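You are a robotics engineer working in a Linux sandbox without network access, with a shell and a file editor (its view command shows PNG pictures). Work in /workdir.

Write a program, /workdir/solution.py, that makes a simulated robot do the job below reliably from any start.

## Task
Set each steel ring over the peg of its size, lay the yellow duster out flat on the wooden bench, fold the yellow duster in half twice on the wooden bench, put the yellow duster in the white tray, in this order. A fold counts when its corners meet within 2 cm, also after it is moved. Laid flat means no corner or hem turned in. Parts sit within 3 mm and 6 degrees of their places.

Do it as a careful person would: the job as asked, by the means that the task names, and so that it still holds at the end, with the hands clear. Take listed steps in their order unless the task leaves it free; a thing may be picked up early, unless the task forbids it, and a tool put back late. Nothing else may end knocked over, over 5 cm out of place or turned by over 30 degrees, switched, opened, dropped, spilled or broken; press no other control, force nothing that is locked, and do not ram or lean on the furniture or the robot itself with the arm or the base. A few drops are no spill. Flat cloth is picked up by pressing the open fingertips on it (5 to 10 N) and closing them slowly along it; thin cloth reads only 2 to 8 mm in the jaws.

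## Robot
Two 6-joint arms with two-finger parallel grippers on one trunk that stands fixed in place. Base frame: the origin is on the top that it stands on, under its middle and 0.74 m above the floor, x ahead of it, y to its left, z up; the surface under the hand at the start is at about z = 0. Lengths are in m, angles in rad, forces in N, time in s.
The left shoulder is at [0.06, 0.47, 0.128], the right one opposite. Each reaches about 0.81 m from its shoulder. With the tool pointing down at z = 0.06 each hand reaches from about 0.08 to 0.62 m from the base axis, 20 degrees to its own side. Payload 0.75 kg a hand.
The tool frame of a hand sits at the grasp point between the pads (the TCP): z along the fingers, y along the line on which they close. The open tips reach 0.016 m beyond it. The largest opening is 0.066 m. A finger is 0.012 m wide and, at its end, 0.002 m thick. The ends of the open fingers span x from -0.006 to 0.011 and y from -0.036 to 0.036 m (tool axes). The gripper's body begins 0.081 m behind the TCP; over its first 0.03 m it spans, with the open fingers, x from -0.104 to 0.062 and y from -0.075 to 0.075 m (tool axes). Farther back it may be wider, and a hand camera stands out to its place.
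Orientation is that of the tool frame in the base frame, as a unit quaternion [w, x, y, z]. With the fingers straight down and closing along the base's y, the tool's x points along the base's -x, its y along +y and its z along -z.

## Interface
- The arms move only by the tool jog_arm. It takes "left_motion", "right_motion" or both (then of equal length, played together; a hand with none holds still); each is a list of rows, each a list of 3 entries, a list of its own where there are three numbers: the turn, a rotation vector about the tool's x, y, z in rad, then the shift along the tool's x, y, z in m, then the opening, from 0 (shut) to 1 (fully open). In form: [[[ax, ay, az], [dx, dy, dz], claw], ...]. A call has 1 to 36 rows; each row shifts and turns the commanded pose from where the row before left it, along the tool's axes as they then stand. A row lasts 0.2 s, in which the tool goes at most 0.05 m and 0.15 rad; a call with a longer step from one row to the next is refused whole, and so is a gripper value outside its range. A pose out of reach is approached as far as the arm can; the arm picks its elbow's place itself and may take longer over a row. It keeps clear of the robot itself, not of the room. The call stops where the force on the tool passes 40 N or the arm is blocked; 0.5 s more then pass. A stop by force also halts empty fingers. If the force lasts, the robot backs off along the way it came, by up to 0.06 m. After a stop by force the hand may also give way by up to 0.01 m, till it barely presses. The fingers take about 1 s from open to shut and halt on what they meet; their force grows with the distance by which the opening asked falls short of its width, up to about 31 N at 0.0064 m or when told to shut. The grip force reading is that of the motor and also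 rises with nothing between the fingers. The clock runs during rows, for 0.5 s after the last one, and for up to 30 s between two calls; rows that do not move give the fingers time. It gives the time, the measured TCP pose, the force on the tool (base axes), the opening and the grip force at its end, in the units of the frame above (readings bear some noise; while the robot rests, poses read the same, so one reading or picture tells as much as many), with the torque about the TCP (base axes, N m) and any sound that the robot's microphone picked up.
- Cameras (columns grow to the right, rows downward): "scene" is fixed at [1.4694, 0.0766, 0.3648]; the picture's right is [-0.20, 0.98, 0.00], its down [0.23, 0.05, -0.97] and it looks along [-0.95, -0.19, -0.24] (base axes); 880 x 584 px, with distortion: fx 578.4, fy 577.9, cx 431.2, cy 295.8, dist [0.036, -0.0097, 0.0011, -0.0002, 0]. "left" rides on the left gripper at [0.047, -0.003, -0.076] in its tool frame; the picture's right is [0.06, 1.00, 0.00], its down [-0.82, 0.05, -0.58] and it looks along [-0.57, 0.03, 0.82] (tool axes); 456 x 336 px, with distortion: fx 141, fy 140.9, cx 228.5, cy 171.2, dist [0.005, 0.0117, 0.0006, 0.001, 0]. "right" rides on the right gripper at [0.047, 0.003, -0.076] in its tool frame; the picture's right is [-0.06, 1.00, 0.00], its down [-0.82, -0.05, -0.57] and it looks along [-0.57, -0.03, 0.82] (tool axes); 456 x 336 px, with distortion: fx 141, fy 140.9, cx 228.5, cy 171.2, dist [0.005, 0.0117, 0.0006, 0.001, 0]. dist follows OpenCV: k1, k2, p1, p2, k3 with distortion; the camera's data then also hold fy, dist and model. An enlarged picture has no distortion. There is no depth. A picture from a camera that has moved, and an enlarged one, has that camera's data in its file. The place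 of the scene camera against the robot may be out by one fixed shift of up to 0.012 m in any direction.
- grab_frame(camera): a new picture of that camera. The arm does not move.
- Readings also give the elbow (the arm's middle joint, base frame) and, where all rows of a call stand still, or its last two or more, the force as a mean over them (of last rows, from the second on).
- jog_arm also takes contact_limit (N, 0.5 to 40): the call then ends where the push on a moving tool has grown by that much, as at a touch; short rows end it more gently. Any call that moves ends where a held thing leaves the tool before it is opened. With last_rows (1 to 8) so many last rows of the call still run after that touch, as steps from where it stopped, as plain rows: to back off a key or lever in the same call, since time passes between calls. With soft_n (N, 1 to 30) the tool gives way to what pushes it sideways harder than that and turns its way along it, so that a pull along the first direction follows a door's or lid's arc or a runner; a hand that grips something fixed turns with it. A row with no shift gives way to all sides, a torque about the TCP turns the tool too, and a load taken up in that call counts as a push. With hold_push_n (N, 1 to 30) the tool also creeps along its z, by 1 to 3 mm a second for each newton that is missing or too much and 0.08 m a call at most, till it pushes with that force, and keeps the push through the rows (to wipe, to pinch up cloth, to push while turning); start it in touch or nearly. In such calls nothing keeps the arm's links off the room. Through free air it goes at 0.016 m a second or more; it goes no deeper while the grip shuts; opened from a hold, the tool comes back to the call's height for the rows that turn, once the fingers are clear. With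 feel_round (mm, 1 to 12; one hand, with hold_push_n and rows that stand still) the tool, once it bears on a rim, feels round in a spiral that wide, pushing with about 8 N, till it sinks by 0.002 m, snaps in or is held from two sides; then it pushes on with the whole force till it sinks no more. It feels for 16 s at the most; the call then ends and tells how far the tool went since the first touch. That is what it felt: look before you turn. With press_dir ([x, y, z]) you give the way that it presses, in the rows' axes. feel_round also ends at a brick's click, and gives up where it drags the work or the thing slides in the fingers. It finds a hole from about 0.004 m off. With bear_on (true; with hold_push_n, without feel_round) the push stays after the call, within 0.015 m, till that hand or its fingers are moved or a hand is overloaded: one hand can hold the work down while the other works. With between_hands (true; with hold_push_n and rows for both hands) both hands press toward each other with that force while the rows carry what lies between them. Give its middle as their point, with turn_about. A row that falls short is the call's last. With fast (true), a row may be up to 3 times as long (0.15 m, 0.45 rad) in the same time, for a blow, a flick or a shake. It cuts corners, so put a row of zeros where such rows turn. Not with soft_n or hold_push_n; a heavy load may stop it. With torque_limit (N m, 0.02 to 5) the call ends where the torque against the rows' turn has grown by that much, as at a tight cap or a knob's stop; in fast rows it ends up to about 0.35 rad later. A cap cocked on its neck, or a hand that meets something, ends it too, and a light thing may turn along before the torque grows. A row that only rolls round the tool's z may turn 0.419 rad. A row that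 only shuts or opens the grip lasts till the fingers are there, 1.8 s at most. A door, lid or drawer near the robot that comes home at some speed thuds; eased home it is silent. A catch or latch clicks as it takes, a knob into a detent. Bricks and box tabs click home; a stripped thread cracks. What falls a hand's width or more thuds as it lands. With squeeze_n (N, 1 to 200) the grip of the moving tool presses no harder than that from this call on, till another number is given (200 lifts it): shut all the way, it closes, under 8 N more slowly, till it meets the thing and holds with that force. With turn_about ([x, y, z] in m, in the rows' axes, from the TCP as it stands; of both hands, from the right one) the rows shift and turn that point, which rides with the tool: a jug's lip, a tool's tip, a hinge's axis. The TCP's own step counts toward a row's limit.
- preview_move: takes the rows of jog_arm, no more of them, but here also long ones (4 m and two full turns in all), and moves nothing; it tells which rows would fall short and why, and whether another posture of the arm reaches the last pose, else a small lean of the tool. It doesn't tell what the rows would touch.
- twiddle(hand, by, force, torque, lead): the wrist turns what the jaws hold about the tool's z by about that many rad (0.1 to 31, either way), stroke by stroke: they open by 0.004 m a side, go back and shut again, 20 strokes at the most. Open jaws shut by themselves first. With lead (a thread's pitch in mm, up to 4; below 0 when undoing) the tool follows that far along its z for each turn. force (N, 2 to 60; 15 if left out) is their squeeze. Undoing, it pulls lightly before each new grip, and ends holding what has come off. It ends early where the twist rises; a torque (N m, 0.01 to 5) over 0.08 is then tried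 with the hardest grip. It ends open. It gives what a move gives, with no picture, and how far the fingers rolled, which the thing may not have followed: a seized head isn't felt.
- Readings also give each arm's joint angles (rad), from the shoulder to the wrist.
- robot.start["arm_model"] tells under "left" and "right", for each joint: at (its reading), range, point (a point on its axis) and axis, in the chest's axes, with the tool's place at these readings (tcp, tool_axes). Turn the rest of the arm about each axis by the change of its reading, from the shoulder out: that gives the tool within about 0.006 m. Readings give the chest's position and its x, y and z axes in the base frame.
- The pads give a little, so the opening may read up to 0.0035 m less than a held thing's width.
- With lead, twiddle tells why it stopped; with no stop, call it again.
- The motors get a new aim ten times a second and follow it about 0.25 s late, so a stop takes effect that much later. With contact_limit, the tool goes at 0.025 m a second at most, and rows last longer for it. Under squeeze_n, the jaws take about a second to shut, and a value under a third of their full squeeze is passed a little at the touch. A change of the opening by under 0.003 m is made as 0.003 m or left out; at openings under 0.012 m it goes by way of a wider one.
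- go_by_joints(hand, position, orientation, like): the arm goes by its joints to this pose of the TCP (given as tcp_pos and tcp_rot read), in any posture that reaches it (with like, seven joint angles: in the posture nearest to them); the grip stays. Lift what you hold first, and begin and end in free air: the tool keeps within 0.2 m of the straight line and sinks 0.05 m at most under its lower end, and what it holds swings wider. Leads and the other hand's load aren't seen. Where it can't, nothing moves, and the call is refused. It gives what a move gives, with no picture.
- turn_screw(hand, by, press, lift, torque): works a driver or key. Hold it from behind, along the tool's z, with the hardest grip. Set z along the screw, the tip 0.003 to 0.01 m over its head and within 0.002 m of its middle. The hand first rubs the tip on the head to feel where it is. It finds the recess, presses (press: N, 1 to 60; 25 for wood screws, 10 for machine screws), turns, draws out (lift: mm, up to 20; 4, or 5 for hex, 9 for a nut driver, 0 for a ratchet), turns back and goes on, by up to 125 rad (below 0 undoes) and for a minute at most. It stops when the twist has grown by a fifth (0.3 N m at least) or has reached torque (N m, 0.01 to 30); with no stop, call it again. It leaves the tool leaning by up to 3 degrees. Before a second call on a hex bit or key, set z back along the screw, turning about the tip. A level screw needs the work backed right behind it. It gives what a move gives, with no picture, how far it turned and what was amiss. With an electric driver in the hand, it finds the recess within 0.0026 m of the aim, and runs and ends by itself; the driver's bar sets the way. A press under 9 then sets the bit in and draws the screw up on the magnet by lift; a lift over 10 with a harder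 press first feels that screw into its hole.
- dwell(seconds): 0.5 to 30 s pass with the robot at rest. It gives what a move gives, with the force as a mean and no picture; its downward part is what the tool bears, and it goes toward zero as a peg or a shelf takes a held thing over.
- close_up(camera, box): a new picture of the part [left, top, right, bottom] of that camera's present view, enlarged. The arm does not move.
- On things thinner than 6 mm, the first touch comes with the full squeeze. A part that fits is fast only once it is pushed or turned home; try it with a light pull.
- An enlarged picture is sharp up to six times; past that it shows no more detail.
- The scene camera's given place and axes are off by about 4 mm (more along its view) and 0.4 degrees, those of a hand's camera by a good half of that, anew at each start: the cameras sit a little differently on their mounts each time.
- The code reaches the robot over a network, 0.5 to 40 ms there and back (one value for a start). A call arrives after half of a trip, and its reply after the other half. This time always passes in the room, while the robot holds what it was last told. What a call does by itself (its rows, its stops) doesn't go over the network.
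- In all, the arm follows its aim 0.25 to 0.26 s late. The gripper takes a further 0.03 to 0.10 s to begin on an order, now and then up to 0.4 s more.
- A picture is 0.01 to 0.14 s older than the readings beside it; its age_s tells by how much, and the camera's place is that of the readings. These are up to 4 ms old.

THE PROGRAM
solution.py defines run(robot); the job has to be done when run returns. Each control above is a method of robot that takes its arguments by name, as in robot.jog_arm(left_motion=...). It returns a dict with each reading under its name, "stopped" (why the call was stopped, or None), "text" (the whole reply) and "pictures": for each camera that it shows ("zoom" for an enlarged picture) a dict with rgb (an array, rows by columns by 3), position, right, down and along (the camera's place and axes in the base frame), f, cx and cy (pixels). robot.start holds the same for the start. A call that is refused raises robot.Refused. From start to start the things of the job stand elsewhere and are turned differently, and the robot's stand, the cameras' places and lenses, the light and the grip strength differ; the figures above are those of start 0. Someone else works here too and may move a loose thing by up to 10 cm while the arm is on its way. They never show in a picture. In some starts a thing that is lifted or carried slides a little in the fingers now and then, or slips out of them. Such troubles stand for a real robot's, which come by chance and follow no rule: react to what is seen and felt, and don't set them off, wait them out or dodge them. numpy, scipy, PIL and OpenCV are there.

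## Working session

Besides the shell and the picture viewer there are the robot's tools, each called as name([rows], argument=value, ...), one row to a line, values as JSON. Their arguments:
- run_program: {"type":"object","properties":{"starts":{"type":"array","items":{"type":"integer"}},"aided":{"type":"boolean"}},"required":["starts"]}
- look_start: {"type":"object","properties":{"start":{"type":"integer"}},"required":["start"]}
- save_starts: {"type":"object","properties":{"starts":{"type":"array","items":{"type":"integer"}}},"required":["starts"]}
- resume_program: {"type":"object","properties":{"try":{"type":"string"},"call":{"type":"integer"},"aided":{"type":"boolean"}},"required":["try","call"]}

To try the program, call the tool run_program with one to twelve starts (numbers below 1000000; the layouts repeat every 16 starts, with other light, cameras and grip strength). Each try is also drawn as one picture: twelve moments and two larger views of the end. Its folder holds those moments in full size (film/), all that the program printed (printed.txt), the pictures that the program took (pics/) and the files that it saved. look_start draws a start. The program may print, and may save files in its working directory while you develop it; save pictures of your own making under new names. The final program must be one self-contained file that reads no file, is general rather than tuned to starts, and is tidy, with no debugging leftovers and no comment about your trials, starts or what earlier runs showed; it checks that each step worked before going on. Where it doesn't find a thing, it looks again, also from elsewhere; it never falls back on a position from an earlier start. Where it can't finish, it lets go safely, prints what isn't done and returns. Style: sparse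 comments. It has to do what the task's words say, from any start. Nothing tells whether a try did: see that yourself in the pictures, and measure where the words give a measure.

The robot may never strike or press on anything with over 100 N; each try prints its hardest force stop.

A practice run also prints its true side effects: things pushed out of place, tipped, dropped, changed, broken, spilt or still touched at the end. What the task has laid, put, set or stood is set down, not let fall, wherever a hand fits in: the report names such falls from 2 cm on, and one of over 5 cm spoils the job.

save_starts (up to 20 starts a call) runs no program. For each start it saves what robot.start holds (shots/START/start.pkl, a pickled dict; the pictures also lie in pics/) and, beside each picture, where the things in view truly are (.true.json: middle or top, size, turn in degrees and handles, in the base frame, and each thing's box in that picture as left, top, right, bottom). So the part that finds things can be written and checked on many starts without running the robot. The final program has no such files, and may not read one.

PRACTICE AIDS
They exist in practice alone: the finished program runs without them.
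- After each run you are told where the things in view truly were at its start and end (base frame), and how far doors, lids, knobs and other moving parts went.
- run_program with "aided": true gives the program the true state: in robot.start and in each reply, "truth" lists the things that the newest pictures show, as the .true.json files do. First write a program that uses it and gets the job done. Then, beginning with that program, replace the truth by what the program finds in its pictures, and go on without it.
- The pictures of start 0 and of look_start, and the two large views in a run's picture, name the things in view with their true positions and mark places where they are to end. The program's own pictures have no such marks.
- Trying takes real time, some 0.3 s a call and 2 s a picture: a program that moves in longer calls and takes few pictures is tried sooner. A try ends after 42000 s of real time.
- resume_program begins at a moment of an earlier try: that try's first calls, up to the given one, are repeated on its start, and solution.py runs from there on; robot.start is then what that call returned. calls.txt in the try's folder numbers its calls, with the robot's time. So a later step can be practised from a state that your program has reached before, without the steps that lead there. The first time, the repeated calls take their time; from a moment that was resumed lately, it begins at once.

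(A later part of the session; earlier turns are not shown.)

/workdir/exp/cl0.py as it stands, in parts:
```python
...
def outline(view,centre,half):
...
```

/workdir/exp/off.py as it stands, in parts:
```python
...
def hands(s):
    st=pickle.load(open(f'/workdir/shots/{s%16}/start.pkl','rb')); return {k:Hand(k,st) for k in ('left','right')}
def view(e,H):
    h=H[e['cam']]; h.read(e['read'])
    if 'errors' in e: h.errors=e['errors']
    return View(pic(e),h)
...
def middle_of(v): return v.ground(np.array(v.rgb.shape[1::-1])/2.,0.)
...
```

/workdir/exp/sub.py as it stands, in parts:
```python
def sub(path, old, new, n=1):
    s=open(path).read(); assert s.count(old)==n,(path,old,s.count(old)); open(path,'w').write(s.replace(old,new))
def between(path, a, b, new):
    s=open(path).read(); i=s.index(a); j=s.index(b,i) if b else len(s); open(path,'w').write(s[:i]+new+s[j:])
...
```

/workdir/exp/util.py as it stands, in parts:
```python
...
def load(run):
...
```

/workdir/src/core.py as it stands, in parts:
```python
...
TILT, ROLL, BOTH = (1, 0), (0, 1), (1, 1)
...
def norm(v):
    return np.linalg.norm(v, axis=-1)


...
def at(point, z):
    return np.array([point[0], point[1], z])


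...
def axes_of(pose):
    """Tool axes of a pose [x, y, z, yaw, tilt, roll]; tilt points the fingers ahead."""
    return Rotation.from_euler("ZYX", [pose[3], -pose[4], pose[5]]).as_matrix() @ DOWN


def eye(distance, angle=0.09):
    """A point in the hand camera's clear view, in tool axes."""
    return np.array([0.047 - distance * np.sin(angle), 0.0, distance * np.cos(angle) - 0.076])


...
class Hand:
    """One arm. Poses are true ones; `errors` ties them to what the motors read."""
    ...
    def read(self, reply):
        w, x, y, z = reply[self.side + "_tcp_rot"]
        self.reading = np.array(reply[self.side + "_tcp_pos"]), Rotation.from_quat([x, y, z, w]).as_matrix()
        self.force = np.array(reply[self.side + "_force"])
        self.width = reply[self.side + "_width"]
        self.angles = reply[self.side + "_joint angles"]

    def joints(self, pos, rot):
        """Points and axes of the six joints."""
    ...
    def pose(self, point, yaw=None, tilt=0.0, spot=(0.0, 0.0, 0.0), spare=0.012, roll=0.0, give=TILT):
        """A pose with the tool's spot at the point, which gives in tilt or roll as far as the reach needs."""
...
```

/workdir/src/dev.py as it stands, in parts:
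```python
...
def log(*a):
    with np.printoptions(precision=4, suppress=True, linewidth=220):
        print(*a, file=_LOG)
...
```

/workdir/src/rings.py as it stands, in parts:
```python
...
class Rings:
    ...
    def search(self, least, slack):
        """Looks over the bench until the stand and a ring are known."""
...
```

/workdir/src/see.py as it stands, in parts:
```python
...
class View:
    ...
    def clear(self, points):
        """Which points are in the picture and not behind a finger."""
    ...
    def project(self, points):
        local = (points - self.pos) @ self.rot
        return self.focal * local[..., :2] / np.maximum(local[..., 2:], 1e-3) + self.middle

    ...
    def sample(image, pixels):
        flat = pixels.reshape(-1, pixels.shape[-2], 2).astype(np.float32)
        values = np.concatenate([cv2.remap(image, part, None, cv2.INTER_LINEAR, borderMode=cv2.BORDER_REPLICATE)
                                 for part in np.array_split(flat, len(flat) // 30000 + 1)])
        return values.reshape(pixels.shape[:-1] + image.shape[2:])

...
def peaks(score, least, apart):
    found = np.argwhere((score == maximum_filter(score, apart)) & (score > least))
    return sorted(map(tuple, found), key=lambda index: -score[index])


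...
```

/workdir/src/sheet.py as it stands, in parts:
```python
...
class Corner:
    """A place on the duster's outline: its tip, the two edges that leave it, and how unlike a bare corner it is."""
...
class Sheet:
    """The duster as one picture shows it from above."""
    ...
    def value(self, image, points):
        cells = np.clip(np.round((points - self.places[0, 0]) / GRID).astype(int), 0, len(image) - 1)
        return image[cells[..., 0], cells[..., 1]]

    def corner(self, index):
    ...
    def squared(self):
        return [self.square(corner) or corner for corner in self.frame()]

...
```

View /tmp/a.png

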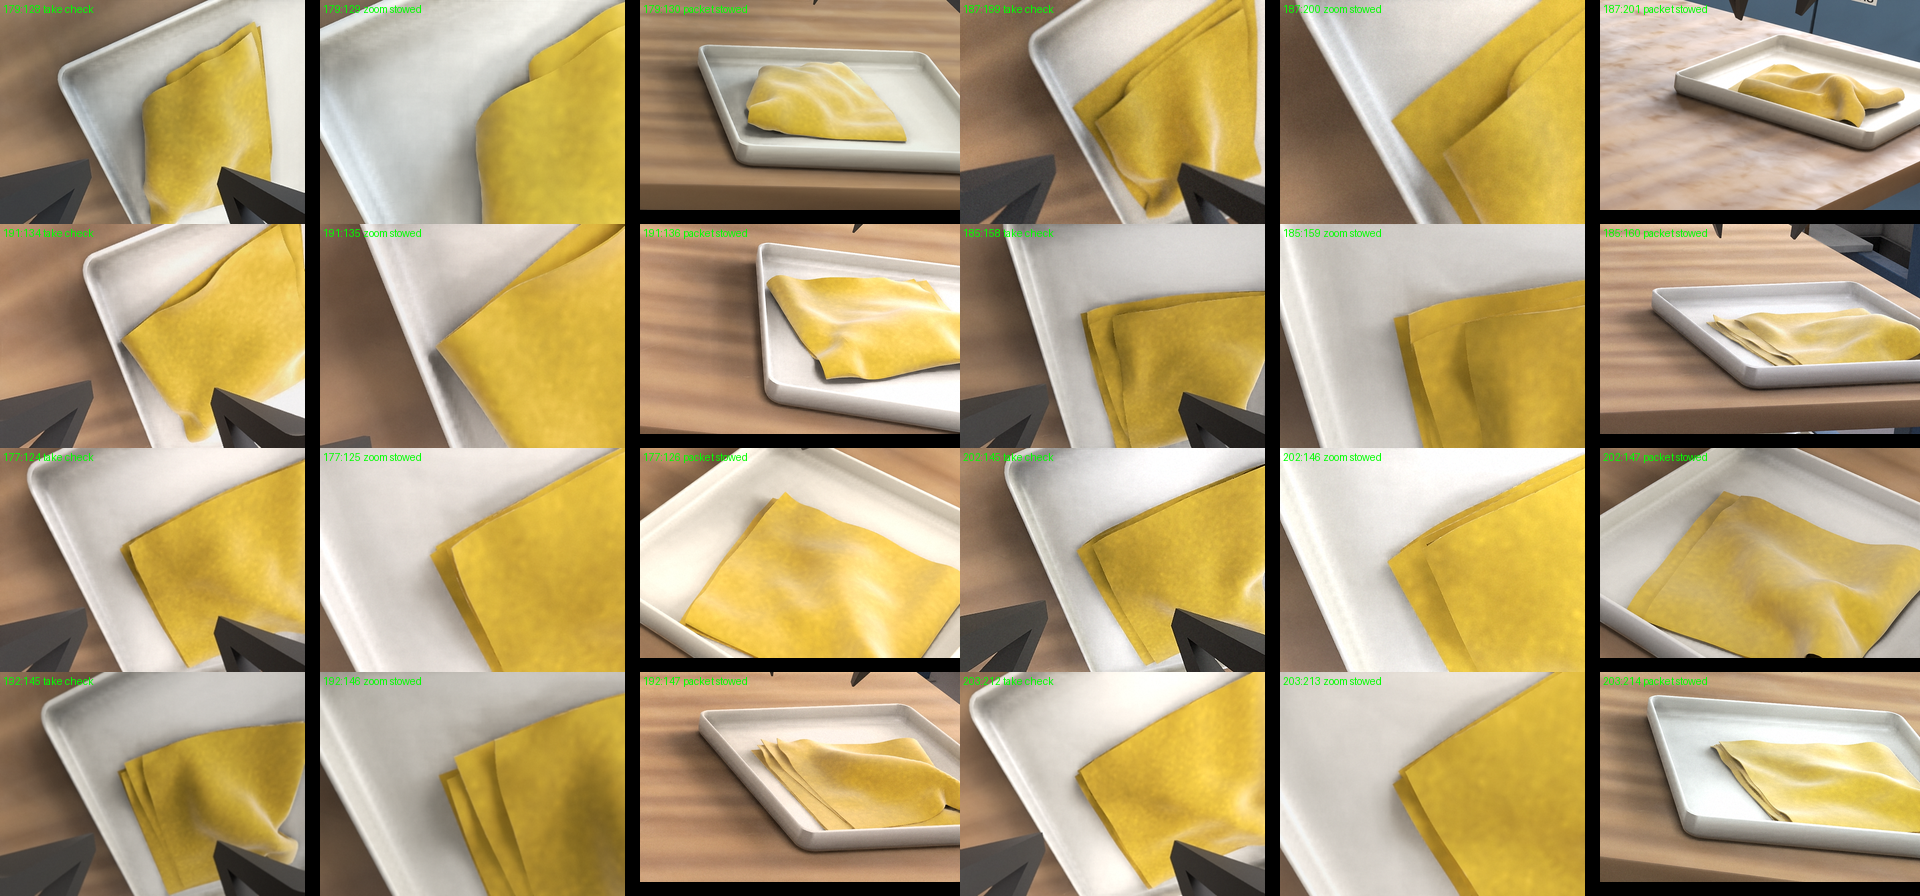

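```bash
cd /workdir; cat > exp/z3.py <<'E'
exec(open('/workdir/exp/off.py').read())
P=pickle.load(open('/tmp/zoom2.pkl','rb')); HH={}
THR,NEED=float(sys.argv[1]),float(sys.argv[2])
def stagger(self, corner, v=None, dbg=None):
    v=v or self.view
    shown, spans = self.outline[self.value(self.hidden, self.outline) == 0], []
    ticks = np.arange(-0.012, 0.055, 0.0004)
    for along, aside in (corner.edges, corner.edges[::-1]):
        places = at(corner.tip, self.z) + ticks[::-1, None, None] * along + ticks[:, None] * aside
        light = v.sample(v.logs[..., :2].mean(2), v.project(places))
        steps = gaussian_filter1d(gaussian_filter1d(light, 1.0, 1, order=1) - gaussian_filter1d(light, 4.0, 1, order=1), 2.0, 0)
        noise=max(0.0007,1.5*np.median(abs(steps)))
        gains = (np.clip(steps / noise, 0, 2*THR) - THR) * v.clear(places)
        # Each edge is followed toward the corner; its score peaks where it ends.
        scores = [np.zeros(len(ticks))]
        for gain in gains:
            scores.append(np.maximum(0, np.maximum(scores[-1], maximum_filter(scores[-1], 3) - 0.5) + gain))
        scores=np.array(scores[1:])
        ends=[places[i] for i in peaks(scores, NEED*THR, 15)]
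        q=(np.reshape(ends,(-1,3))-corner.tip)@np.array([along,aside]).T
        inner=q[q[:,0]<0.03,1].max(initial=-1)
        runs, depths = (shown - corner.tip) @ along, (shown - corner.tip) @ aside
        rim = depths[(runs > 0.004) & (runs < 0.04) & (depths < runs)]
        spans.append(max(inner,rim.max(initial=-1)) - rim.min(initial=0.0) if len(rim) else 0.04)
        if dbg is not None: dbg.append((q,noise,rim.min(initial=0.0),rim.max(initial=-1)))
    return np.array(spans)
out=[]
for d in P:
    if d['s'] in (179,187,191) and d['tag']=='stowed': continue
    H=HH.setdefault(d['s'],None) or hands(d['s']); HH[d['s']]=H
    vp=view(d['prev'],H); sh=Sheet(vp,middle_of(vp),0.1,d['z']); k=Corner(d['tip'],d['edges'],d['flaw'])
    dbg=[]; a=stagger(sh,k,dbg=dbg); b=stagger(sh,k,view(d['e'],H),dbg)
    out.append((d['flat'],f"{d['s']} {d['tag'][:3]} {d['spread']*1000:.0f}/{d['flat']*1000:.0f} old {norm(d['old'])*1000:.0f} x2 {(a*1000).round().astype(int)} {norm(a)*1000:.0f} x4.5 {(b*1000).round().astype(int)} {norm(b)*1000:.0f} n{dbg[2][1]*1e3:.1f}"))
L=[s for f,s in sorted(out) if f<0.066]
for i in range(0,len(L),2): print(L[i].ljust(72),L[i+1] if i+1<len(L) else '')
E
python3 exp/z3.py 2.5 20
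```

```text
195 lai 3/3 old 70 x2 [ 1 51] 51 x4.5 [ 1 54] 54 n1.3                    195 iro 4/3 old 72 x2 [ 1 57] 57 x4.5 [ 1 57] 57 n1.5
147 iro 10/6 old 66 x2 [2 1] 2 x4.5 [2 1] 2 n2.0                         203 sto 8/7 old 7 x2 [7 3] 7 x4.5 [7 3] 8 n2.1
145 iro 10/7 old 3 x2 [2 8] 8 x4.5 [2 7] 8 n1.5                          177 sli 10/7 old 2 x2 [1 1] 2 x4.5 [1 1] 2 n1.8
177 iro 11/8 old 4 x2 [3 3] 4 x4.5 [3 2] 3 n1.9                          191 iro 9/8 old 2 x2 [2 1] 2 x4.5 [2 1] 2 n1.7
145 sto 11/8 old 5 x2 [8 3] 8 x4.5 [5 3] 6 n2.5                          191 lai 9/8 old 6 x2 [ 6 12] 13 x4.5 [19  1] 19 n1.7
147 sto 12/9 old 5 x2 [2 8] 8 x4.5 [2 9] 9 n2.4                          203 sli 9/9 old 5 x2 [4 6] 8 x4.5 [4 1] 4 n1.3
187 iro 12/9 old 7 x2 [8 1] 8 x4.5 [8 1] 8 n2.7                          147 lai 12/10 old 6 x2 [5 1] 6 x4.5 [5 2] 5 n1.9
197 iro 18/10 old 4 x2 [6 2] 6 x4.5 [6 2] 7 n1.7                         197 lai 17/10 old 5 x2 [7 3] 8 x4.5 [8 4] 8 n1.9
200 sli 14/10 old 6 x2 [8 9] 12 x4.5 [9 9] 13 n1.5                       200 iro 14/10 old 6 x2 [8 2] 8 x4.5 [8 2] 8 n2.0
177 sto 15/10 old 5 x2 [7 2] 8 x4.5 [8 2] 9 n2.2                         179 iro 10/10 old 4 x2 [3 5] 6 x4.5 [3 5] 6 n1.9
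177 lai 22/10 old 3 x2 [8 2] 9 x4.5 [9 2] 9 n1.5                         202 sli 11/10 old 3 x2 [2 3] 3 x4.5 [2 3] 3 n1.5
203 iro 10/10 old 4 x2 [3 1] 4 x4.5 [3 1] 4 n1.9                         197 sli 18/11 old 3 x2 [6 2] 6 x4.5 [6 2] 6 n1.3
202 iro 12/11 old 3 x2 [2 2] 3 x4.5 [2 3] 4 n2.5                         202 lai 11/11 old 2 x2 [2 4] 5 x4.5 [2 1] 2 n2.4
203 lai 11/11 old 4 x2 [2 1] 2 x4.5 [2 1] 2 n1.6                         179 lai 11/11 old 5 x2 [5 5] 7 x4.5 [5 7] 9 n1.9
187 lai 16/11 old 9 x2 [7 2] 8 x4.5 [7 1] 8 n2.6                         145 lai 20/11 old 6 x2 [3 9] 9 x4.5 [3 8] 9 n1.1
193 iro 11/11 old 7 x2 [10  2] 10 x4.5 [10  2] 10 n2.3                   185 sli 11/11 old 4 x2 [12  4] 12 x4.5 [3 5] 6 n2.2
185 iro 12/12 old 3 x2 [11  4] 12 x4.5 [3 4] 5 n2.2                      193 lai 12/12 old 8 x2 [13  1] 13 x4.5 [14  1] 14 n2.3
193 sli 12/12 old 7 x2 [10  2] 11 x4.5 [11  2] 11 n2.2                   185 lai 12/12 old 21 x2 [13  5] 14 x4.5 [2 5] 6 n2.1
200 sto 17/13 old 10 x2 [11  3] 11 x4.5 [11  3] 11 n2.8                  200 lai 17/13 old 6 x2 [12  6] 14 x4.5 [14 12] 18 n2.1
199 iro 19/14 old 6 x2 [10  3] 10 x4.5 [10  3] 10 n1.8                   199 sli 19/14 old 6 x2 [8 3] 9 x4.5 [9 3] 10 n1.6
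196 lai 16/15 old 10 x2 [9 6] 11 x4.5 [9 6] 11 n3.2                      197 sto 21/15 old 9 x2 [14  1] 14 x4.5 [15  1] 15 n2.5
196 iro 16/16 old 9 x2 [9 7] 11 x4.5 [9 7] 11 n3.3                       201 sli 19/16 old 9 x2 [12  2] 12 x4.5 [12  2] 12 n1.5
196 sli 16/16 old 7 x2 [8 7] 11 x4.5 [8 7] 11 n3.1                       202 sto 16/16 old 14 x2 [13  5] 14 x4.5 [17  6] 17 n2.2
201 iro 19/16 old 10 x2 [13  1] 13 x4.5 [13  1] 13 n1.6                  199 sto 21/16 old 8 x2 [12 11] 16 x4.5 [12 12] 17 n2.3
196 sto 17/17 old 13 x2 [13  8] 15 x4.5 [13  9] 15 n3.2                  198 lai 18/17 old 12 x2 [24 12] 27 x4.5 [21 14] 25 n0.7
201 lai 24/18 old 71 x2 [16  2] 16 x4.5 [16  2] 16 n2.0                  156 iro 19/19 old 14 x2 [20  8] 22 x4.5 [20 11] 23 n2.3
156 lai 21/20 old 16 x2 [22  4] 22 x4.5 [22  4] 22 n2.4                  198 iro 21/21 old 15 x2 [17  6] 18 x4.5 [17 18] 25 n0.7
192 lai 23/21 old 12 x2 [16 11] 19 x4.5 [16 11] 20 n1.6                  192 iro 24/22 old 11 x2 [15  6] 16 x4.5 [16 12] 20 n1.6
192 sli 23/22 old 12 x2 [16 11] 20 x4.5 [17  7] 18 n1.5                  198 sli 22/22 old 16 x2 [18  7] 19 x4.5 [18 43] 47 n0.7
186 iro 25/24 old 5 x2 [12  5] 13 x4.5 [12  5] 13 n2.2                   185 sto 26/26 old 39 x2 [25  4] 26 x4.5 [26  4] 26 n2.7
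192 sto 28/26 old 61 x2 [25  4] 25 x4.5 [25  4] 25 n3.0                  199 lai 30/26 old 8 x2 [24 18] 30 x4.5 [23 19] 29 n1.7
158 lai 34/27 old 13 x2 [17 11] 20 x4.5 [17 45] 48 n1.9                  176 iro 29/27 old 16 x2 [19  6] 20 x4.5 [19  7] 20 n2.7
201 sto 30/28 old 8 x2 [25  5] 26 x4.5 [25  8] 27 n2.5                   176 sli 30/28 old 16 x2 [21  7] 22 x4.5 [20  7] 21 n2.6
155 iro 30/29 old 31 x2 [29 14] 33 x4.5 [29 15] 33 n2.2                  155 lai 32/30 old 39 x2 [31 19] 37 x4.5 [31 19] 37 n2.3
193 sto 31/31 old 5 x2 [29  6] 30 x4.5 [29  6] 29 n2.5                   186 lai 31/31 old 23 x2 [10 27] 29 x4.5 [ 6 28] 29 n2.2
155 lai 35/31 old 76 x2 [28 22] 36 x4.5 [28 22] 36 n2.2                  176 lai 35/32 old 12 x2 [19  6] 20 x4.5 [19  6] 19 n2.4
198 sto 34/34 old 35 x2 [32  6] 33 x4.5 [33  3] 33 n2.4                  176 sto 41/35 old 51 x2 [37 15] 39 x4.5 [37 15] 39 n2.9
152 lai 36/35 old 75 x2 [23 34] 41 x4.5 [20 35] 40 n2.1                  152 iro 35/35 old 75 x2 [17 32] 37 x4.5 [12 51] 53 n1.7
157 lai 36/36 old 3 x2 [3 5] 6 x4.5 [3 8] 9 n1.5                         152 iro 42/36 old 77 x2 [33 38] 50 x4.5 [20 50] 54 n2.3
158 iro 37/36 old 4 x2 [4 5] 7 x4.5 [5 4] 6 n2.0                         152 lai 41/36 old 101 x2 [26 36] 44 x4.5 [27 36] 45 n2.3
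157 iro 37/36 old 5 x2 [ 7 10] 12 x4.5 [ 6 10] 11 n1.6                   152 lai 43/38 old 109 x2 [24 44] 50 x4.5 [24 42] 48 n1.8
155 lai 38/38 old 14 x2 [20  7] 21 x4.5 [20  7] 21 n2.2                  155 iro 43/43 old 9 x2 [21  5] 22 x4.5 [21  5] 22 n2.2
189 lai 43/43 old 4 x2 [1 2] 2 x4.5 [1 5] 5 n1.9                         189 sli 45/45 old 4 x2 [4 1] 4 x4.5 [3 1] 4 n2.2
189 iro 46/46 old 3 x2 [4 1] 4 x4.5 [4 1] 4 n1.6                         159 lai 47/47 old 85 x2 [44  9] 45 x4.5 [52  9] 53 n1.8
189 sto 48/47 old 8 x2 [7 7] 10 x4.5 [8 7] 10 n2.5                       153 iro 52/51 old 42 x2 [44 26] 51 x4.5 [39 26] 47 n1.8
159 iro 51/51 old 100 x2 [41  5] 41 x4.5 [2 1] 3 n1.7                    159 lai 52/52 old 82 x2 [55 12] 57 x4.5 [56 12] 57 n2.2
153 lai 53/53 old 43 x2 [29 39] 48 x4.5 [37 39] 54 n2.3                  190 lai 54/54 old 3 x2 [3 2] 4 x4.5 [3 3] 4 n2.0
153 lai 56/56 old 58 x2 [52 53] 74 x4.5 [62 52] 81 n2.3                  146 lai 60/59 old 28 x2 [26 17] 32 x4.5 [28 46] 54 n1.4
190 sli 61/61 old 3 x2 [2 2] 3 x4.5 [2 2] 3 n1.5                         146 iro 61/61 old 27 x2 [23 18] 29 x4.5 [23 18] 30 n1.9
190 iro 62/62 old 3 x2 [4 2] 4 x4.5 [4 2] 4 n1.9                         190 sto 63/63 old 11 x2 [15  3] 15 x4.5 [14  3] 14 n3.0
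```

```bash
cd /workdir; cat exp/sub.py; cat exp/st1.py; python3 - <<'E'
exec(open('exp/sub.py').read())
between(H,'    def stagger(self, corner):','    def squared(self):','''    def stagger(self, corner):
        """How far the layers' edges lie apart along either side of a corner, by steps in the outline and by edges inside it."""
        view, shown, spans = self.view, self.outline[self.value(self.hidden, self.outline) == 0], []
        ticks = np.arange(-0.012, 0.055, 0.0004)
        for along, aside in (corner.edges, corner.edges[::-1]):
            places = at(corner.tip, self.z) + ticks[::-1, None, None] * along + ticks[:, None] * aside
            light = gaussian_filter1d(view.sample(view.logs[..., :2].mean(2), view.project(places)), 2.0, 0)
            steps = gaussian_filter1d(light, 1.0, 1, order=1) - gaussian_filter1d(light, 4.0, 1, order=1)
            # Each edge is followed toward the corner; its score peaks where it ends.
            scores = [np.zeros(len(ticks))]
            for gain in np.clip(steps / max(0.004, 4 * np.median(abs(steps))) - 1, -1, 1) * view.clear(places):
                scores.append(np.maximum(0, np.maximum(scores[-1], maximum_filter(scores[-1], 3) - 0.2) + gain))
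            inner = [ticks[column] for row, column in peaks(np.array(scores[1:]), 20, 15) if ticks[-1 - row] < 0.03]
            runs, depths = (shown - corner.tip) @ along, (shown - corner.tip) @ aside
            rim = depths[(runs > 0.004) & (runs < 0.04) & (depths < runs - 0.003)]
            spans.append(max([*inner, *rim], default=0.04) - rim.min(initial=0.0))
        return np.array(spans)

''')
E
sed -n '/def stagger/,/def squared/p' src/sheet.py | tail -8
cat > exp/z4.py <<'E'
exec(open('/workdir/exp/off.py').read())
P=pickle.load(open('/tmp/zoom2.pkl','rb')); HH={}; out=[]
for d in P:
    if d['s'] in (179,187,191) and d['tag']=='stowed': continue
    H=HH.setdefault(d['s'],None) or hands(d['s']); HH[d['s']]=H
    vp=view(d['prev'],H); sh=Sheet(vp,middle_of(vp),0.1,d['z']); k=Corner(d['tip'],d['edges'],d['flaw'])
    a=sh.stagger(k); sh.view=view(d['e'],H); b=sh.stagger(k)
    out.append((d['flat'],f"{d['s']}{d['tag'][:2]} {d['spread']*1000:.0f}/{d['flat']*1000:.0f}: {norm(a)*1000:.0f} {norm(b)*1000:.0f}"))
print(' | '.join(s for f,s in sorted(out) if f<0.045))
E
python3 exp/z4.py
```

```text
def sub(path, old, new, n=1):
    s=open(path).read(); assert s.count(old)==n,(path,old,s.count(old)); open(path,'w').write(s.replace(old,new))
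def between(path, a, b, new):
    s=open(path).read(); i=s.index(a); j=s.index(b,i) if b else len(s); open(path,'w').write(s[:i]+new+s[j:])
C,S,H,R,K,D=[f'/workdir/src/{n}.py' for n in ('core','see','sheet','rings','cloth','dev')]
exec(open('/workdir/exp/off.py').read())
import re
rows=[]
for run in sorted(glob.glob('/workdir/runs/0[23][0-9]_start*')):
    name=os.path.basename(run)
    if int(name[:3])<27 or not os.path.exists(run+'/log.pkl'): continue
    L=load(run); s=int(name.split('start')[1]); Hs=hands(s)
    txt=open(run+'/log.txt').read()
    ms=[(m.start(),m.group(0)) for m in re.finditer(r'MEASURE 1 .*',txt)]
    for pos,line in ms:
        pics=[int(x) for x in re.findall(r'pic (\d+) \w+ inspect1',txt[max(0,pos-6000):pos])][-4:]
        over=[int(x) for x in re.findall(r'pic (\d+) \w+ over1',txt[max(0,pos-12000):pos])][-1:]
        if len(pics)<4 or not over: continue
        sd=eval(re.search(r'sides (\[.*?\])',line).group(1)); bl=eval(re.search(r'blunt (\[.*?\])',line).group(1))
        e=L[over[0]]; T=thing(e,'yellow duster')
        if T is None: continue
        v=view(e,Hs); c=middle_of(v)
        try: sh=Sheet(v,c,0.3,0.004)
        except Exception: continue
        rough=sh.squared(); own=np.array(T['own_corners']); o=own[np.argsort(own[:,1])]
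        out=[]
        for k,idx,pair in ((2,0,o[:2]),(3,3,o[2:])):
            e2=L[pics[k]]; v2=view(e2,Hs); g=rough[idx]; cen=g.tip+0.03*g.inward
            try:
                s2=Sheet(v2,cen,0.1,0.004); c2=s2.square(g); st=s2.stagger(c2)*1000; fl=c2.flaw
            except Exception as x: st=np.array([99,99]); fl=99
            d=(pair[0]-pair[1])*1000
            out.append((round(norm(d)),abs(d).round().astype(int).tolist(),st.round().astype(int).tolist(),round(fl)))
        rows.append((max(out[0][0],out[1][0]),name[:3]+'_'+str(s),pics[2],sd,out))
for r in sorted(rows): print(*r)
                scores.append(np.maximum(0, np.maximum(scores[-1], maximum_filter(scores[-1], 3) - 0.2) + gain))
            inner = [ticks[column] for row, column in peaks(np.array(scores[1:]), 20, 15) if ticks[-1 - row] < 0.03]
            runs, depths = (shown - corner.tip) @ along, (shown - corner.tip) @ aside
            rim = depths[(runs > 0.004) & (runs < 0.04) & (depths < runs - 0.003)]
            spans.append(max([*inner, *rim], default=0.04) - rim.min(initial=0.0))
        return np.array(spans)

    def squared(self):
195la 3/3: 2 52 | 195ir 4/3: 57 57 | 147ir 10/6: 2 2 | 203st 8/7: 7 8 | 145ir 10/7: 8 8 | 177sl 10/7: 2 2 | 177ir 11/8: 4 3 | 191ir 9/8: 2 2 | 145st 11/8: 8 6 | 191la 9/8: 13 19 | 147st 12/9: 8 9 | 203sl 9/9: 4 5 | 187ir 12/9: 8 8 | 147la 12/10: 6 5 | 197ir 18/10: 6 7 | 197la 17/10: 8 8 | 200sl 14/10: 12 13 | 200ir 14/10: 8 8 | 177st 15/10: 8 9 | 179ir 10/10: 6 6 | 177la 22/10: 8 9 | 202sl 11/10: 3 3 | 203ir 10/10: 4 4 | 197sl 18/11: 6 6 | 202ir 12/11: 3 4 | 202la 11/11: 5 2 | 203la 11/11: 2 2 | 179la 11/11: 6 8 | 187la 16/11: 8 8 | 145la 20/11: 4 7 | 193ir 11/11: 10 10 | 185sl 11/11: 13 6 | 185ir 12/12: 12 5 | 193la 12/12: 13 14 | 193sl 12/12: 11 11 | 185la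 12/12: 14 6 | 200st 17/13: 11 11 | 200la 17/13: 14 18 | 199ir 19/14: 10 10 | 199sl 19/14: 9 10 | 196la 16/15: 11 11 | 197st 21/15: 15 15 | 196ir 16/16: 11 11 | 201sl 19/16: 12 12 | 196sl 16/16: 11 11 | 202st 16/16: 14 17 | 201ir 19/16: 13 13 | 199st 21/16: 16 17 | 196st 17/17: 15 15 | 198la 18/17: 18 19 | 201la 24/18: 16 16 | 156ir 19/19: 21 23 | 156la 21/20: 22 22 | 198ir 21/21: 18 18 | 192la 23/21: 16 20 | 192ir 24/22: 16 20 | 192sl 23/22: 17 17 | 198sl 22/22: 19 19 | 186ir 25/24: 13 13 | 185st 26/26: 27 26 | 192st 28/26: 25 25 | 199la 30/26: 30 29 | 158la 34/27: 17 42 | 176ir 29/27: 20 20 | 201st 30/28: 26 27 | 176sl 30/28: 22 21 | 155ir 30/29: 33 33 | 155la 32/30: 37 37 | 193st 31/31: 30 29 | 186la 31/31: 29 29 | 155la 35/31: 36 36 | 176la 35/32: 19 19 | 198st 34/34: 33 33 | 176st 41/35: 39 37 | 152la 36/35: 41 40 | 152ir 35/35: 37 53 | 157la 36/36: 6 9 | 152ir 42/36: 50 54 | 158ir 37/36: 7 6 | 152la 41/36: 44 45 | 157ir 37/36: 11 11 | 152la 43/38: 50 48 | 155la 38/38: 21 21 | 155ir 43/43: 22 22 | 189la 43/43: 2 2
```

```bash
cd /workdir; python3 exp/st1.py | cut -c1-170
```

```text
3 027_119 82 [145, 292, 144, 293] [(2, [1, 1, 1], [2, 1], 1), (3, [2, 2, 2], [1, 2], 2)]
6 027_116 143 [146, 296, 146, 295] [(4, [2, 4, 0], [2, 1], 2), (6, [6, 1, 1], [1, 1], 1)]
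6 032_195 118 [147, 295, 147, 295] [(3, [1, 2, 2], [6, 1], 1), (6, [5, 3, 0], [1, 3], 3)]
6 032_197 98 [147, 294, 147, 293] [(6, [4, 4, 3], [3, 6], 4), (6, [0, 4, 5], [1, 3], 1)]
7 029_156 117 [146, 296, 148, 294] [(7, [7, 1, 1], [0, 1], 1), (5, [4, 2, 2], [1, 1], 3)]
7 031_189 137 [145, 295, 148, 294] [(3, [0, 3, 1], [1, 0], 1), (7, [3, 6, 3], [4, 2], 3)]
8 027_118 138 [146, 298, 144, 296] [(8, [4, 7, 0], [3, 1], 3), (6, [2, 6, 0], [1, 3], 3)]
8 027_123 97 [147, 297, 146, 296] [(8, [2, 8, 0], [2, 2], 1), (8, [4, 7, 1], [1, 2], 2)]
8 028_131 92 [146, 297, 146, 297] [(8, [6, 5, 2], [2, 2], 0), (6, [1, 6, 2], [3, 6], 4)]
8 031_178 162 [131, 297, 131, 297] [(7, [3, 5, 3], [5, 2], 2), (8, [3, 7, 0], [5, 3], 4)]
8 031_187 161 [147, 296, 147, 297] [(8, [7, 4, 0], [1, 1], 0), (5, [5, 1, 1], [2, 2], 3)]
8 032_193 102 [148, 296, 146, 297] [(8, [4, 4, 6], [4, 6], 3), (8, [3, 7, 1], [0, 0], 1)]
8 032_201 134 [146, 297, 145, 296] [(8, [4, 7, 1], [7, 9], 3), (4, [3, 3, 1], [1, 2], 1)]
9 027_123 179 [145, 298, 145, 297] [(5, [3, 3, 2], [1, 2], 0), (9, [8, 5, 1], [4, 3], 2)]
9 027_126 131 [147, 296, 147, 296] [(9, [3, 8, 0], [1, 1], 2), (8, [1, 8, 1], [1, 2], 3)]
9 028_133 93 [147, 295, 147, 294] [(9, [4, 0, 8], [3, 1], 3), (5, [4, 1, 2], [3, 3], 2)]
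9 028_140 99 [147, 295, 147, 294] [(6, [6, 1, 0], [1, 2], 0), (9, [8, 1, 3], [2, 1], 3)]
9 029_147 140 [148, 297, 148, 296] [(6, [1, 6, 1], [3, 3], 2), (9, [7, 6, 0], [2, 4], 3)]
9 029_155 224 [147, 297, 147, 296] [(4, [3, 3, 0], [3, 3], 2), (9, [6, 6, 4], [4, 4], 6)]
9 029_158 123 [147, 293, 144, 287] [(6, [5, 3, 1], [2, 1], 2), (9, [5, 7, 0], [10, 11], 1)]
9 029_159 189 [146, 293, 145, 291] [(4, [3, 3, 0], [3, 6], 3), (9, [3, 4, 7], [0, 2], 2)]
9 030_174 100 [147, 296, 146, 296] [(9, [4, 5, 6], [7, 4], 4), (8, [2, 8, 0], [2, 3], 1)]
9 032_196 96 [148, 295, 148, 294] [(9, [7, 4, 4], [1, 0], 1), (5, [1, 5, 2], [3, 3], 0)]
10 027_113 84 [146, 298, 146, 296] [(10, [1, 7, 7], [2, 1], 3), (4, [1, 4, 1], [1, 2], 3)]
10 028_135 80 [146, 295, 146, 294] [(10, [1, 6, 8], [6, 3], 3), (6, [5, 3, 1], [1, 1], 1)]
10 030_162 94 [146, 295, 144, 297] [(10, [7, 7, 3], [9, 7], 5), (7, [3, 6, 0], [2, 2], 1)]
10 031_191 97 [146, 293, 145, 292] [(6, [2, 5, 3], [3, 3], 3), (10, [2, 4, 9], [4, 2], 5)]
11 027_112 132 [144, 295, 145, 294] [(10, [2, 7, 7], [2, 2], 2), (11, [4, 9, 4], [2, 1], 0)]
11 029_155 122 [145, 282, 139, 288] [(7, [7, 0, 2], [2, 1], 0), (11, [0, 11, 2], [11, 14], 2)]
11 030_169 124 [146, 297, 146, 297] [(7, [2, 6, 2], [8, 5], 4), (11, [0, 9, 7], [2, 2], 2)]
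11 030_170 98 [146, 298, 146, 298] [(7, [3, 5, 4], [1, 7], 1), (11, [4, 8, 6], [5, 11], 7)]
11 031_184 167 [146, 295, 146, 295] [(5, [4, 3, 2], [2, 1], 1), (11, [7, 7, 5], [7, 6], 7)]
11 031_190 89 [146, 294, 148, 296] [(11, [2, 5, 10], [1, 3], 2), (10, [6, 4, 7], [4, 6], 7)]
11 032_198 137 [147, 295, 147, 296] [(9, [2, 7, 5], [7, 4], 4), (11, [9, 5, 4], [4, 3], 4)]
12 027_120 86 [146, 299, 147, 295] [(12, [2, 11, 4], [2, 2], 3), (7, [3, 3, 6], [2, 3], 3)]
12 028_138 129 [146, 297, 147, 298] [(8, [4, 4, 5], [1, 3], 3), (12, [3, 8, 8], [4, 8], 4)]
12 029_146 97 [146, 297, 144, 299] [(12, [3, 9, 8], [8, 4], 3), (7, [3, 5, 4], [2, 3], 5)]
12 030_172 105 [144, 294, 145, 292] [(12, [8, 7, 6], [9, 6], 6), (10, [4, 4, 8], [5, 3], 2)]
12 030_173 111 [147, 296, 146, 297] [(12, [4, 6, 10], [7, 6], 5), (9, [4, 8, 0], [1, 2], 1)]
12 031_185 112 [147, 294, 147, 295] [(12, [4, 8, 8], [8, 5], 4), (5, [3, 4, 2], [3, 3], 1)]
12 032_195 205 [146, 297, 145, 298] [(7, [5, 5, 1], [4, 6], 5), (12, [3, 2, 11], [15, 7], 10)]
13 027_121 163 [145, 294, 147, 294] [(13, [2, 7, 11], [4, 2], 2), (7, [3, 4, 5], [1, 1], 2)]
13 028_137 318 [146, 296, 146, 296] [(8, [4, 6, 3], [2, 5], 1), (13, [5, 10, 7], [6, 8], 4)]
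13 029_154 262 [146, 295, 145, 297] [(10, [4, 9, 3], [9, 8], 3), (13, [3, 5, 12], [1, 0], 3)]
13 029_158 111 [147, 298, 147, 299] [(6, [5, 3, 1], [2, 2], 2), (13, [7, 11, 0], [6, 11], 4)]
14 027_115 93 [148, 297, 147, 296] [(14, [1, 13, 5], [1, 3], 4), (4, [0, 4, 1], [2, 2], 3)]
14 029_144 247 [145, 295, 143, 296] [(7, [3, 6, 3], [2, 1], 0), (14, [7, 10, 6], [6, 10], 6)]
14 029_152 131 [147, 295, 146, 297] [(14, [6, 9, 9], [2, 2], 1), (9, [6, 6, 1], [8, 5], 7)]
14 031_176 114 [146, 295, 146, 295] [(14, [6, 10, 8], [12, 7], 4), (4, [3, 3, 1], [1, 1], 1)]
14 031_186 179 [147, 296, 145, 297] [(8, [4, 7, 0], [6, 6], 4), (14, [3, 0, 14], [11, 4], 7)]
14 032_203 164 [146, 298, 147, 301] [(11, [6, 9, 1], [2, 1], 0), (14, [6, 11, 7], [7, 13], 6)]
15 028_129 106 [147, 297, 146, 300] [(15, [4, 11, 10], [10, 7], 5), (12, [6, 10, 4], [2, 1], 3)]
15 029_145 87 [146, 297, 147, 299] [(8, [3, 7, 1], [3, 2], 1), (15, [3, 11, 10], [5, 13], 5)]
15 029_152 143 [146, 276, 144, 287] [(13, [6, 8, 9], [2, 1], 1), (15, [15, 2, 0], [9, 8], 5)]
15 029_155 110 [146, 299, 146, 299] [(7, [6, 2, 2], [2, 1], 1), (15, [5, 14, 0], [5, 13], 4)]
15 029_157 113 [146, 286, 146, 291] [(9, [4, 7, 3], [2, 2], 0), (15, [13, 5, 6], [7, 9], 5)]
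15 031_179 81 [147, 295, 147, 293] [(8, [1, 2, 8], [4, 5], 6), (15, [13, 3, 6], [3, 3], 6)]
16 029_157 194 [146, 296, 146, 298] [(12, [0, 9, 8], [14, 5], 5), (16, [4, 15, 2], [8, 3], 7)]
16 031_177 79 [147, 297, 148, 300] [(7, [3, 6, 1], [2, 2], 0), (16, [4, 10, 12], [7, 11], 6)]
17 027_114 125 [147, 294, 147, 294] [(9, [3, 8, 0], [2, 4], 2), (17, [15, 8, 2], [37, 2], 3)]
17 027_121 117 [148, 295, 144, 295] [(3, [1, 1, 3], [1, 1], 1), (17, [5, 9, 14], [1, 2], 1)]
17 029_144 259 [144, 283, 141, 283] [(7, [6, 2, 3], [2, 1], 0), (17, [2, 16, 6], [23, 17], 6)]
17 029_158 197 [146, 297, 143, 297] [(17, [14, 9, 3], [11, 5], 5), (9, [4, 7, 3], [3, 2], 3)]
17 032_192 97 [148, 296, 146, 296] [(17, [0, 9, 15], [10, 5], 5), (12, [4, 7, 9], [1, 1], 1)]
17 032_200 94 [147, 296, 146, 297] [(5, [1, 5, 0], [5, 4], 3), (17, [6, 7, 14], [2, 2], 3)]
18 028_132 152 [147, 297, 144, 296] [(4, [2, 3, 1], [4, 4], 4), (18, [13, 13, 0], [4, 4], 6)]
18 028_141 109 [145, 295, 145, 296] [(6, [6, 2, 0], [2, 3], 1), (18, [0, 16, 9], [2, 14], 2)]
18 029_144 176 [145, 287, 145, 292] [(18, [13, 12, 3], [14, 14], 10), (13, [6, 0, 12], [15, 37], 5)]
18 029_156 168 [145, 295, 144, 295] [(13, [0, 9, 9], [11, 1], 1), (18, [16, 9, 1], [16, 9], 6)]
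18 029_157 101 [147, 295, 146, 298] [(10, [3, 9, 4], [2, 1], 0), (18, [14, 8, 8], [4, 8], 8)]
18 030_160 109 [147, 296, 146, 296] [(5, [4, 2, 1], [1, 0], 0), (18, [4, 11, 14], [11, 15], 4)]
18 032_192 204 [145, 298, 136, 302] [(18, [6, 17, 2], [17, 6], 3), (15, [2, 15, 3], [5, 6], 2)]
20 029_144 164 [146, 296, 146, 295] [(5, [3, 2, 4], [2, 3], 3), (20, [4, 11, 16], [13, 10], 3)]
20 029_154 156 [148, 296, 148, 297] [(20, [3, 11, 16], [15, 15], 2), (11, [6, 7, 6], [0, 0], 1)]
21 029_146 222 [146, 295, 147, 299] [(21, [16, 11, 8], [12, 6], 9), (10, [3, 9, 2], [4, 3], 3)]
21 029_156 180 [146, 285, 146, 295] [(21, [6, 19, 8], [19, 6], 3), (14, [12, 8, 0], [20, 8], 11)]
21 031_178 79 [147, 297, 146, 298] [(8, [5, 6, 1], [2, 1], 1), (21, [0, 14, 15], [4, 20], 5)]
22 030_163 78 [144, 300, 143, 303] [(15, [6, 14, 2], [2, 2], 2), (22, [16, 15, 0], [15, 15], 10)]
22 030_175 119 [146, 299, 144, 303] [(21, [9, 19, 1], [8, 13], 8), (22, [13, 16, 7], [13, 16], 9)]
22 031_187 100 [145, 301, 146, 305] [(22, [12, 17, 7], [10, 14], 9), (17, [9, 15, 0], [8, 15], 6)]
22 032_202 98 [143, 297, 146, 298] [(12, [5, 9, 6], [3, 4], -1), (22, [5, 16, 14], [5, 17], 5)]
23 029_146 109 [146, 288, 144, 280] [(18, [5, 15, 8], [15, 6], 3), (23, [14, 18, 1], [51, 18], 0)]
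23 029_152 229 [131, 290, 149, 295] [(17, [13, 6, 9], [8, 15], 2), (23, [22, 6, 4], [4, 9], 8)]
23 029_154 274 [144, 283, 142, 295] [(20, [10, 17, 2], [17, 10], 7), (23, [15, 17, 6], [16, 42], 7)]
23 029_158 209 [145, 292, 140, 294] [(18, [14, 11, 2], [11, 6], 6), (23, [16, 14, 8], [49, 13], 8)]
24 031_186 85 [145, 299, 146, 304] [(24, [13, 18, 9], [14, 16], 12), (20, [2, 18, 8], [6, 19], 3)]
25 027_115 159 [144, 305, 146, 299] [(25, [1, 24, 5], [6, 45], 6), (16, [11, 12, 1], [4, 6], 6)]
25 028_128 137 [147, 296, 145, 296] [(25, [15, 19, 4], [2, 2], 0), (13, [1, 11, 7], [1, 9], 1)]
25 029_145 183 [148, 291, 157, 296] [(19, [19, 4, 0], [5, 3], 6), (25, [24, 3, 5], [5, 3], 4)]
25 030_170 157 [146, 295, 147, 295] [(8, [6, 1, 5], [2, 5], 3), (25, [18, 16, 8], [1, 3], 2)]
25 030_171 147 [144, 298, 145, 301] [(12, [6, 10, 2], [2, 2], 0), (25, [23, 10, 2], [7, 11], 8)]
26 029_146 234 [147, 294, 140, 293] [(26, [19, 17, 7], [16, 9], 12), (15, [1, 14, 5], [9, 12], 1)]
26 029_153 216 [146, 296, 147, 295] [(11, [6, 2, 9], [7, 11], 7), (26, [15, 20, 7], [6, 2], 5)]
26 032_194 149 [151, 299, 145, 302] [(26, [24, 11, 2], [13, 9], 10), (18, [3, 17, 4], [4, 3], 2)]
27 032_199 79 [147, 294, 146, 293] [(5, [5, 2, 1], [1, 1], 1), (27, [18, 20, 0], [1, 0], 2)]
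29 028_134 101 [145, 296, 146, 298] [(29, [19, 22, 0], [3, 2], 0), (8, [6, 6, 0], [6, 3], 5)]
31 027_119 129 [143, 302, 146, 298] [(31, [14, 22, 17], [4, 37], 0), (19, [2, 19, 1], [4, 3], 6)]
```

```bash
cd /workdir; python3 - <<'E'
import re,glob,ast
import numpy as np
rows=[]
for f in sorted(glob.glob('runs/0[23][0-9]_start*/log.txt')):
    run=int(f[5:8])
    if run<27: continue
    last=None;fold=False
    for l in open(f):
        if l.startswith('MEASURE 0') and ' z ' in l:
            last=[ast.literal_eval(re.search(p+r' (\[.*?\])',l)[1]) for p in('blunt',' z','own')]
        if l.startswith('PINCH fold1 right') and 'OK' in l: fold=True
        if fold and l.startswith('DUSTER sheet'):
            fold=False; o=np.array(ast.literal_eval(re.search(r'own (\[\[.*?\]\])',l)[1])); b,z,own=last
            for top,bot,nm,sg in((0,1,'R',1),(3,2,'L',-1)):
                d=o[own[bot]]-o[own[top]]
                rows.append((z[bot],b[bot],nm,f[5:8]+f[14:17],int(d[0]),int(sg*d[1]),int(o[own[bot]][2])))
for nm in 'RL':
    print(nm,'(z,blunt)->(dx,dy inward of top)')
    print(' '.join(f"({z},{b})>{dx},{dy}{'*'+s if dx>12 and dy>9 else ''}" for z,b,n,s,dx,dy,zz in sorted(rows) if n==nm))
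E
```

```text
R (z,blunt)->(dx,dy inward of top)
(1,-2)>4,-7 (1,-1)>4,-4 (1,0)>3,-3 (1,0)>19,-4 (1,0)>4,-9 (1,0)>4,2 (1,0)>4,-8 (1,0)>2,-5 (1,1)>3,8 (1,1)>2,-3 (1,1)>4,0 (1,1)>16,-11 (1,1)>-13,6 (1,1)>3,-3 (1,1)>7,-7 (1,1)>6,-10 (1,1)>-3,-5 (1,1)>0,-9 (1,1)>24,-11 (1,1)>1,2 (1,1)>2,-7 (1,2)>1,1 (1,2)>4,4 (1,2)>6,-1 (1,2)>7,1 (1,2)>0,-9 (1,2)>3,5 (1,2)>-1,-2 (1,2)>-12,17 (1,2)>0,3 (1,3)>2,4 (1,3)>4,7 (1,3)>-14,-22 (1,3)>3,7 (1,3)>3,9 (1,3)>5,3 (1,3)>3,-3 (1,3)>6,10 (1,3)>5,6 (1,3)>-13,18 (1,3)>2,5 (1,3)>6,-17 (1,3)>6,9 (1,4)>19,22*028134 (1,4)>3,2 (1,4)>-1,6 (1,4)>6,9 (1,5)>-2,8 (1,5)>4,6 (1,5)>8,-7 (1,5)>-9,19 (1,5)>7,4 (1,6)>3,8 (1,6)>6,-2 (2,-1)>4,-7 (2,1)>5,-2 (2,2)>6,2 (3,0)>1,-6 (3,0)>-3,-11 (3,2)>3,6 (3,2)>7,4 (3,3)>-1,1 (3,6)>5,9 (4,0)>3,-9 (4,0)>0,-9 (4,2)>6,2 (4,3)>-1,7 (4,6)>-1,24 (4,6)>6,1 (4,7)>-2,11 (5,-1)>4,-11 (5,5)>1,13 (5,6)>6,14 (6,-1)>14,-9 (6,0)>4,-6 (6,1)>4,-5 (7,2)>6,5 (7,2)>5,-5 (7,5)>2,7 (8,4)>3,6 (9,0)>4,-4 (9,3)>2,-6 (9,6)>4,3 (9,10)>15,19*028128 (11,7)>-2,7 (16,2)>1,-5
L (z,blunt)->(dx,dy inward of top)
(1,0)>6,-1 (1,0)>-4,-11 (1,1)>4,-9 (1,1)>2,-6 (1,1)>3,-4 (1,1)>4,-7 (1,1)>1,-11 (1,1)>5,-10 (1,1)>3,-8 (1,1)>0,-16 (1,1)>7,-10 (1,1)>3,4 (1,1)>3,-6 (1,1)>-3,2 (1,1)>5,-3 (1,2)>0,-4 (1,2)>8,5 (1,2)>1,-8 (1,2)>1,-6 (1,2)>3,-11 (1,2)>3,5 (1,2)>3,9 (1,2)>22,-6 (1,2)>-4,-11 (1,2)>2,8 (1,2)>5,-16 (1,3)>1,-4 (1,3)>-11,-12 (1,3)>4,1 (1,3)>8,1 (1,3)>14,-8 (1,3)>7,-11 (1,3)>23,-10 (1,3)>-3,7 (1,3)>2,-18 (1,3)>9,-15 (1,3)>3,7 (1,4)>-2,2 (1,4)>2,19 (1,4)>6,10 (1,4)>4,2 (1,4)>-4,15 (1,4)>4,7 (1,4)>4,8 (1,4)>6,-4 (1,4)>6,-11 (1,5)>5,3 (1,5)>6,6 (1,6)>4,-8 (1,7)>13,3 (1,8)>9,5 (1,10)>13,13*028132 (1,10)>15,20*029153 (2,-1)>7,-7 (2,0)>-16,9 (2,2)>7,-6 (2,3)>3,6 (2,5)>6,-6 (2,5)>2,15 (3,-1)>1,-5 (3,5)>-15,8 (4,6)>-3,-3 (5,4)>2,4 (5,6)>6,7 (5,6)>4,7 (6,-2)>16,-15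 (6,3)>6,-6 (6,3)>13,-16 (6,5)>0,9 (7,1)>5,-14 (7,4)>3,17 (7,4)>3,3 (7,6)>3,4 (8,2)>-4,4 (8,4)>5,-1 (9,5)>0,4 (9,7)>4,-10 (9,8)>6,7 (10,6)>5,9 (10,6)>3,5 (10,6)>-3,0 (10,6)>18,20*032199 (10,7)>24,3 (11,6)>3,3 (11,10)>18,16*030170 (15,9)>0,-14
```

```bash
cd /workdir; cat > /tmp/j.py <<'E'
exec(open('/workdir/exp/off.py').read())
st=pickle.load(open('/workdir/shots/0/start.pkl','rb')); h=Hand('left',st)
print(st['arm_model']['left']['range'])
def ang(h,pose):
    rot=axes_of(pose); pts,ax=h.joints(pose[:3],rot); side,fore,bend=ax[1],ax[3],ax[4]
    a4=np.arctan2(np.cross(side,bend)@fore,side@bend); a5=np.arccos(fore@rot[:,2]); a6=np.arctan2(np.cross(bend,rot[:,1])@rot[:,2],bend@rot[:,1])
    return np.round([a4,a5,a6],2)
print(ang(h,h.now),h.angles)
for lane in (0.078,0.178):
  for yaw in (-2.36,-2.0,-1.57):
    for tilt in (0.55,0.7):
        p=h.pose(np.array([0.42,lane+0.123,0]),yaw,tilt,eye(0.2,0.12),give=BOTH); print(lane,yaw,tilt,p.round(2),ang(h,p))
r=Hand('right',st); print(ang(r,np.array([0.718,-0.158,0.171,2.994,-0.832,-0.689])))
E
python3 /tmp/j.py
```

```text
[[-3.05433, 3.05433], [-1.81514, 1.22173], [0.0, 0.0], [0.03491, 3.10669], [-3.05433, 3.05433], [-1.8326, 2.19911], [-3.05433, 3.05433]]
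[-0.    1.72 -0.86] [0.864, 0.049, 0.0, 1.396, 0.0, 1.719, 0.86]
0.078 -2.36 0.55 [ 0.45  0.23  0.12 -2.36  0.55  0.  ] [-0.49  1.59  2.08]
0.078 -2.36 0.7 [ 0.46  0.24  0.11 -2.36  0.7   0.  ] [-0.6   1.69  2.14]
0.078 -2.0 0.55 [ 0.44  0.24  0.12 -2.    0.55  0.  ] [-0.56  1.34  1.86]
0.078 -2.0 0.7 [ 0.45  0.26  0.11 -2.    0.7   0.  ] [-0.69  1.39  1.99]
0.078 -1.57 0.55 [ 0.42  0.25  0.12 -1.57  0.55  0.  ] [-0.62  1.03  1.54]
0.078 -1.57 0.7 [ 0.42  0.26  0.11 -1.57  0.7   0.  ] [-0.82  1.04  1.79]
0.178 -2.36 0.55 [ 0.45  0.33  0.12 -2.36  0.55  0.  ] [-0.43  1.63  2.27]
0.178 -2.36 0.7 [ 0.46  0.34  0.11 -2.36  0.7   0.  ] [-0.52  1.75  2.32]
0.178 -2.0 0.55 [ 0.44  0.34  0.12 -2.    0.55  0.  ] [-0.52  1.42  2.06]
0.178 -2.0 0.7 [ 0.45  0.36  0.11 -2.    0.7   0.  ] [-0.62  1.5   2.17]
0.178 -1.57 0.55 [ 0.42  0.35  0.12 -1.57  0.55  0.  ] [-0.61  1.15  1.78]
0.178 -1.57 0.7 [ 0.42  0.36  0.11 -1.57  0.7   0.  ] [-0.76  1.2   1.98]
[0.5  0.61 3.07]
```

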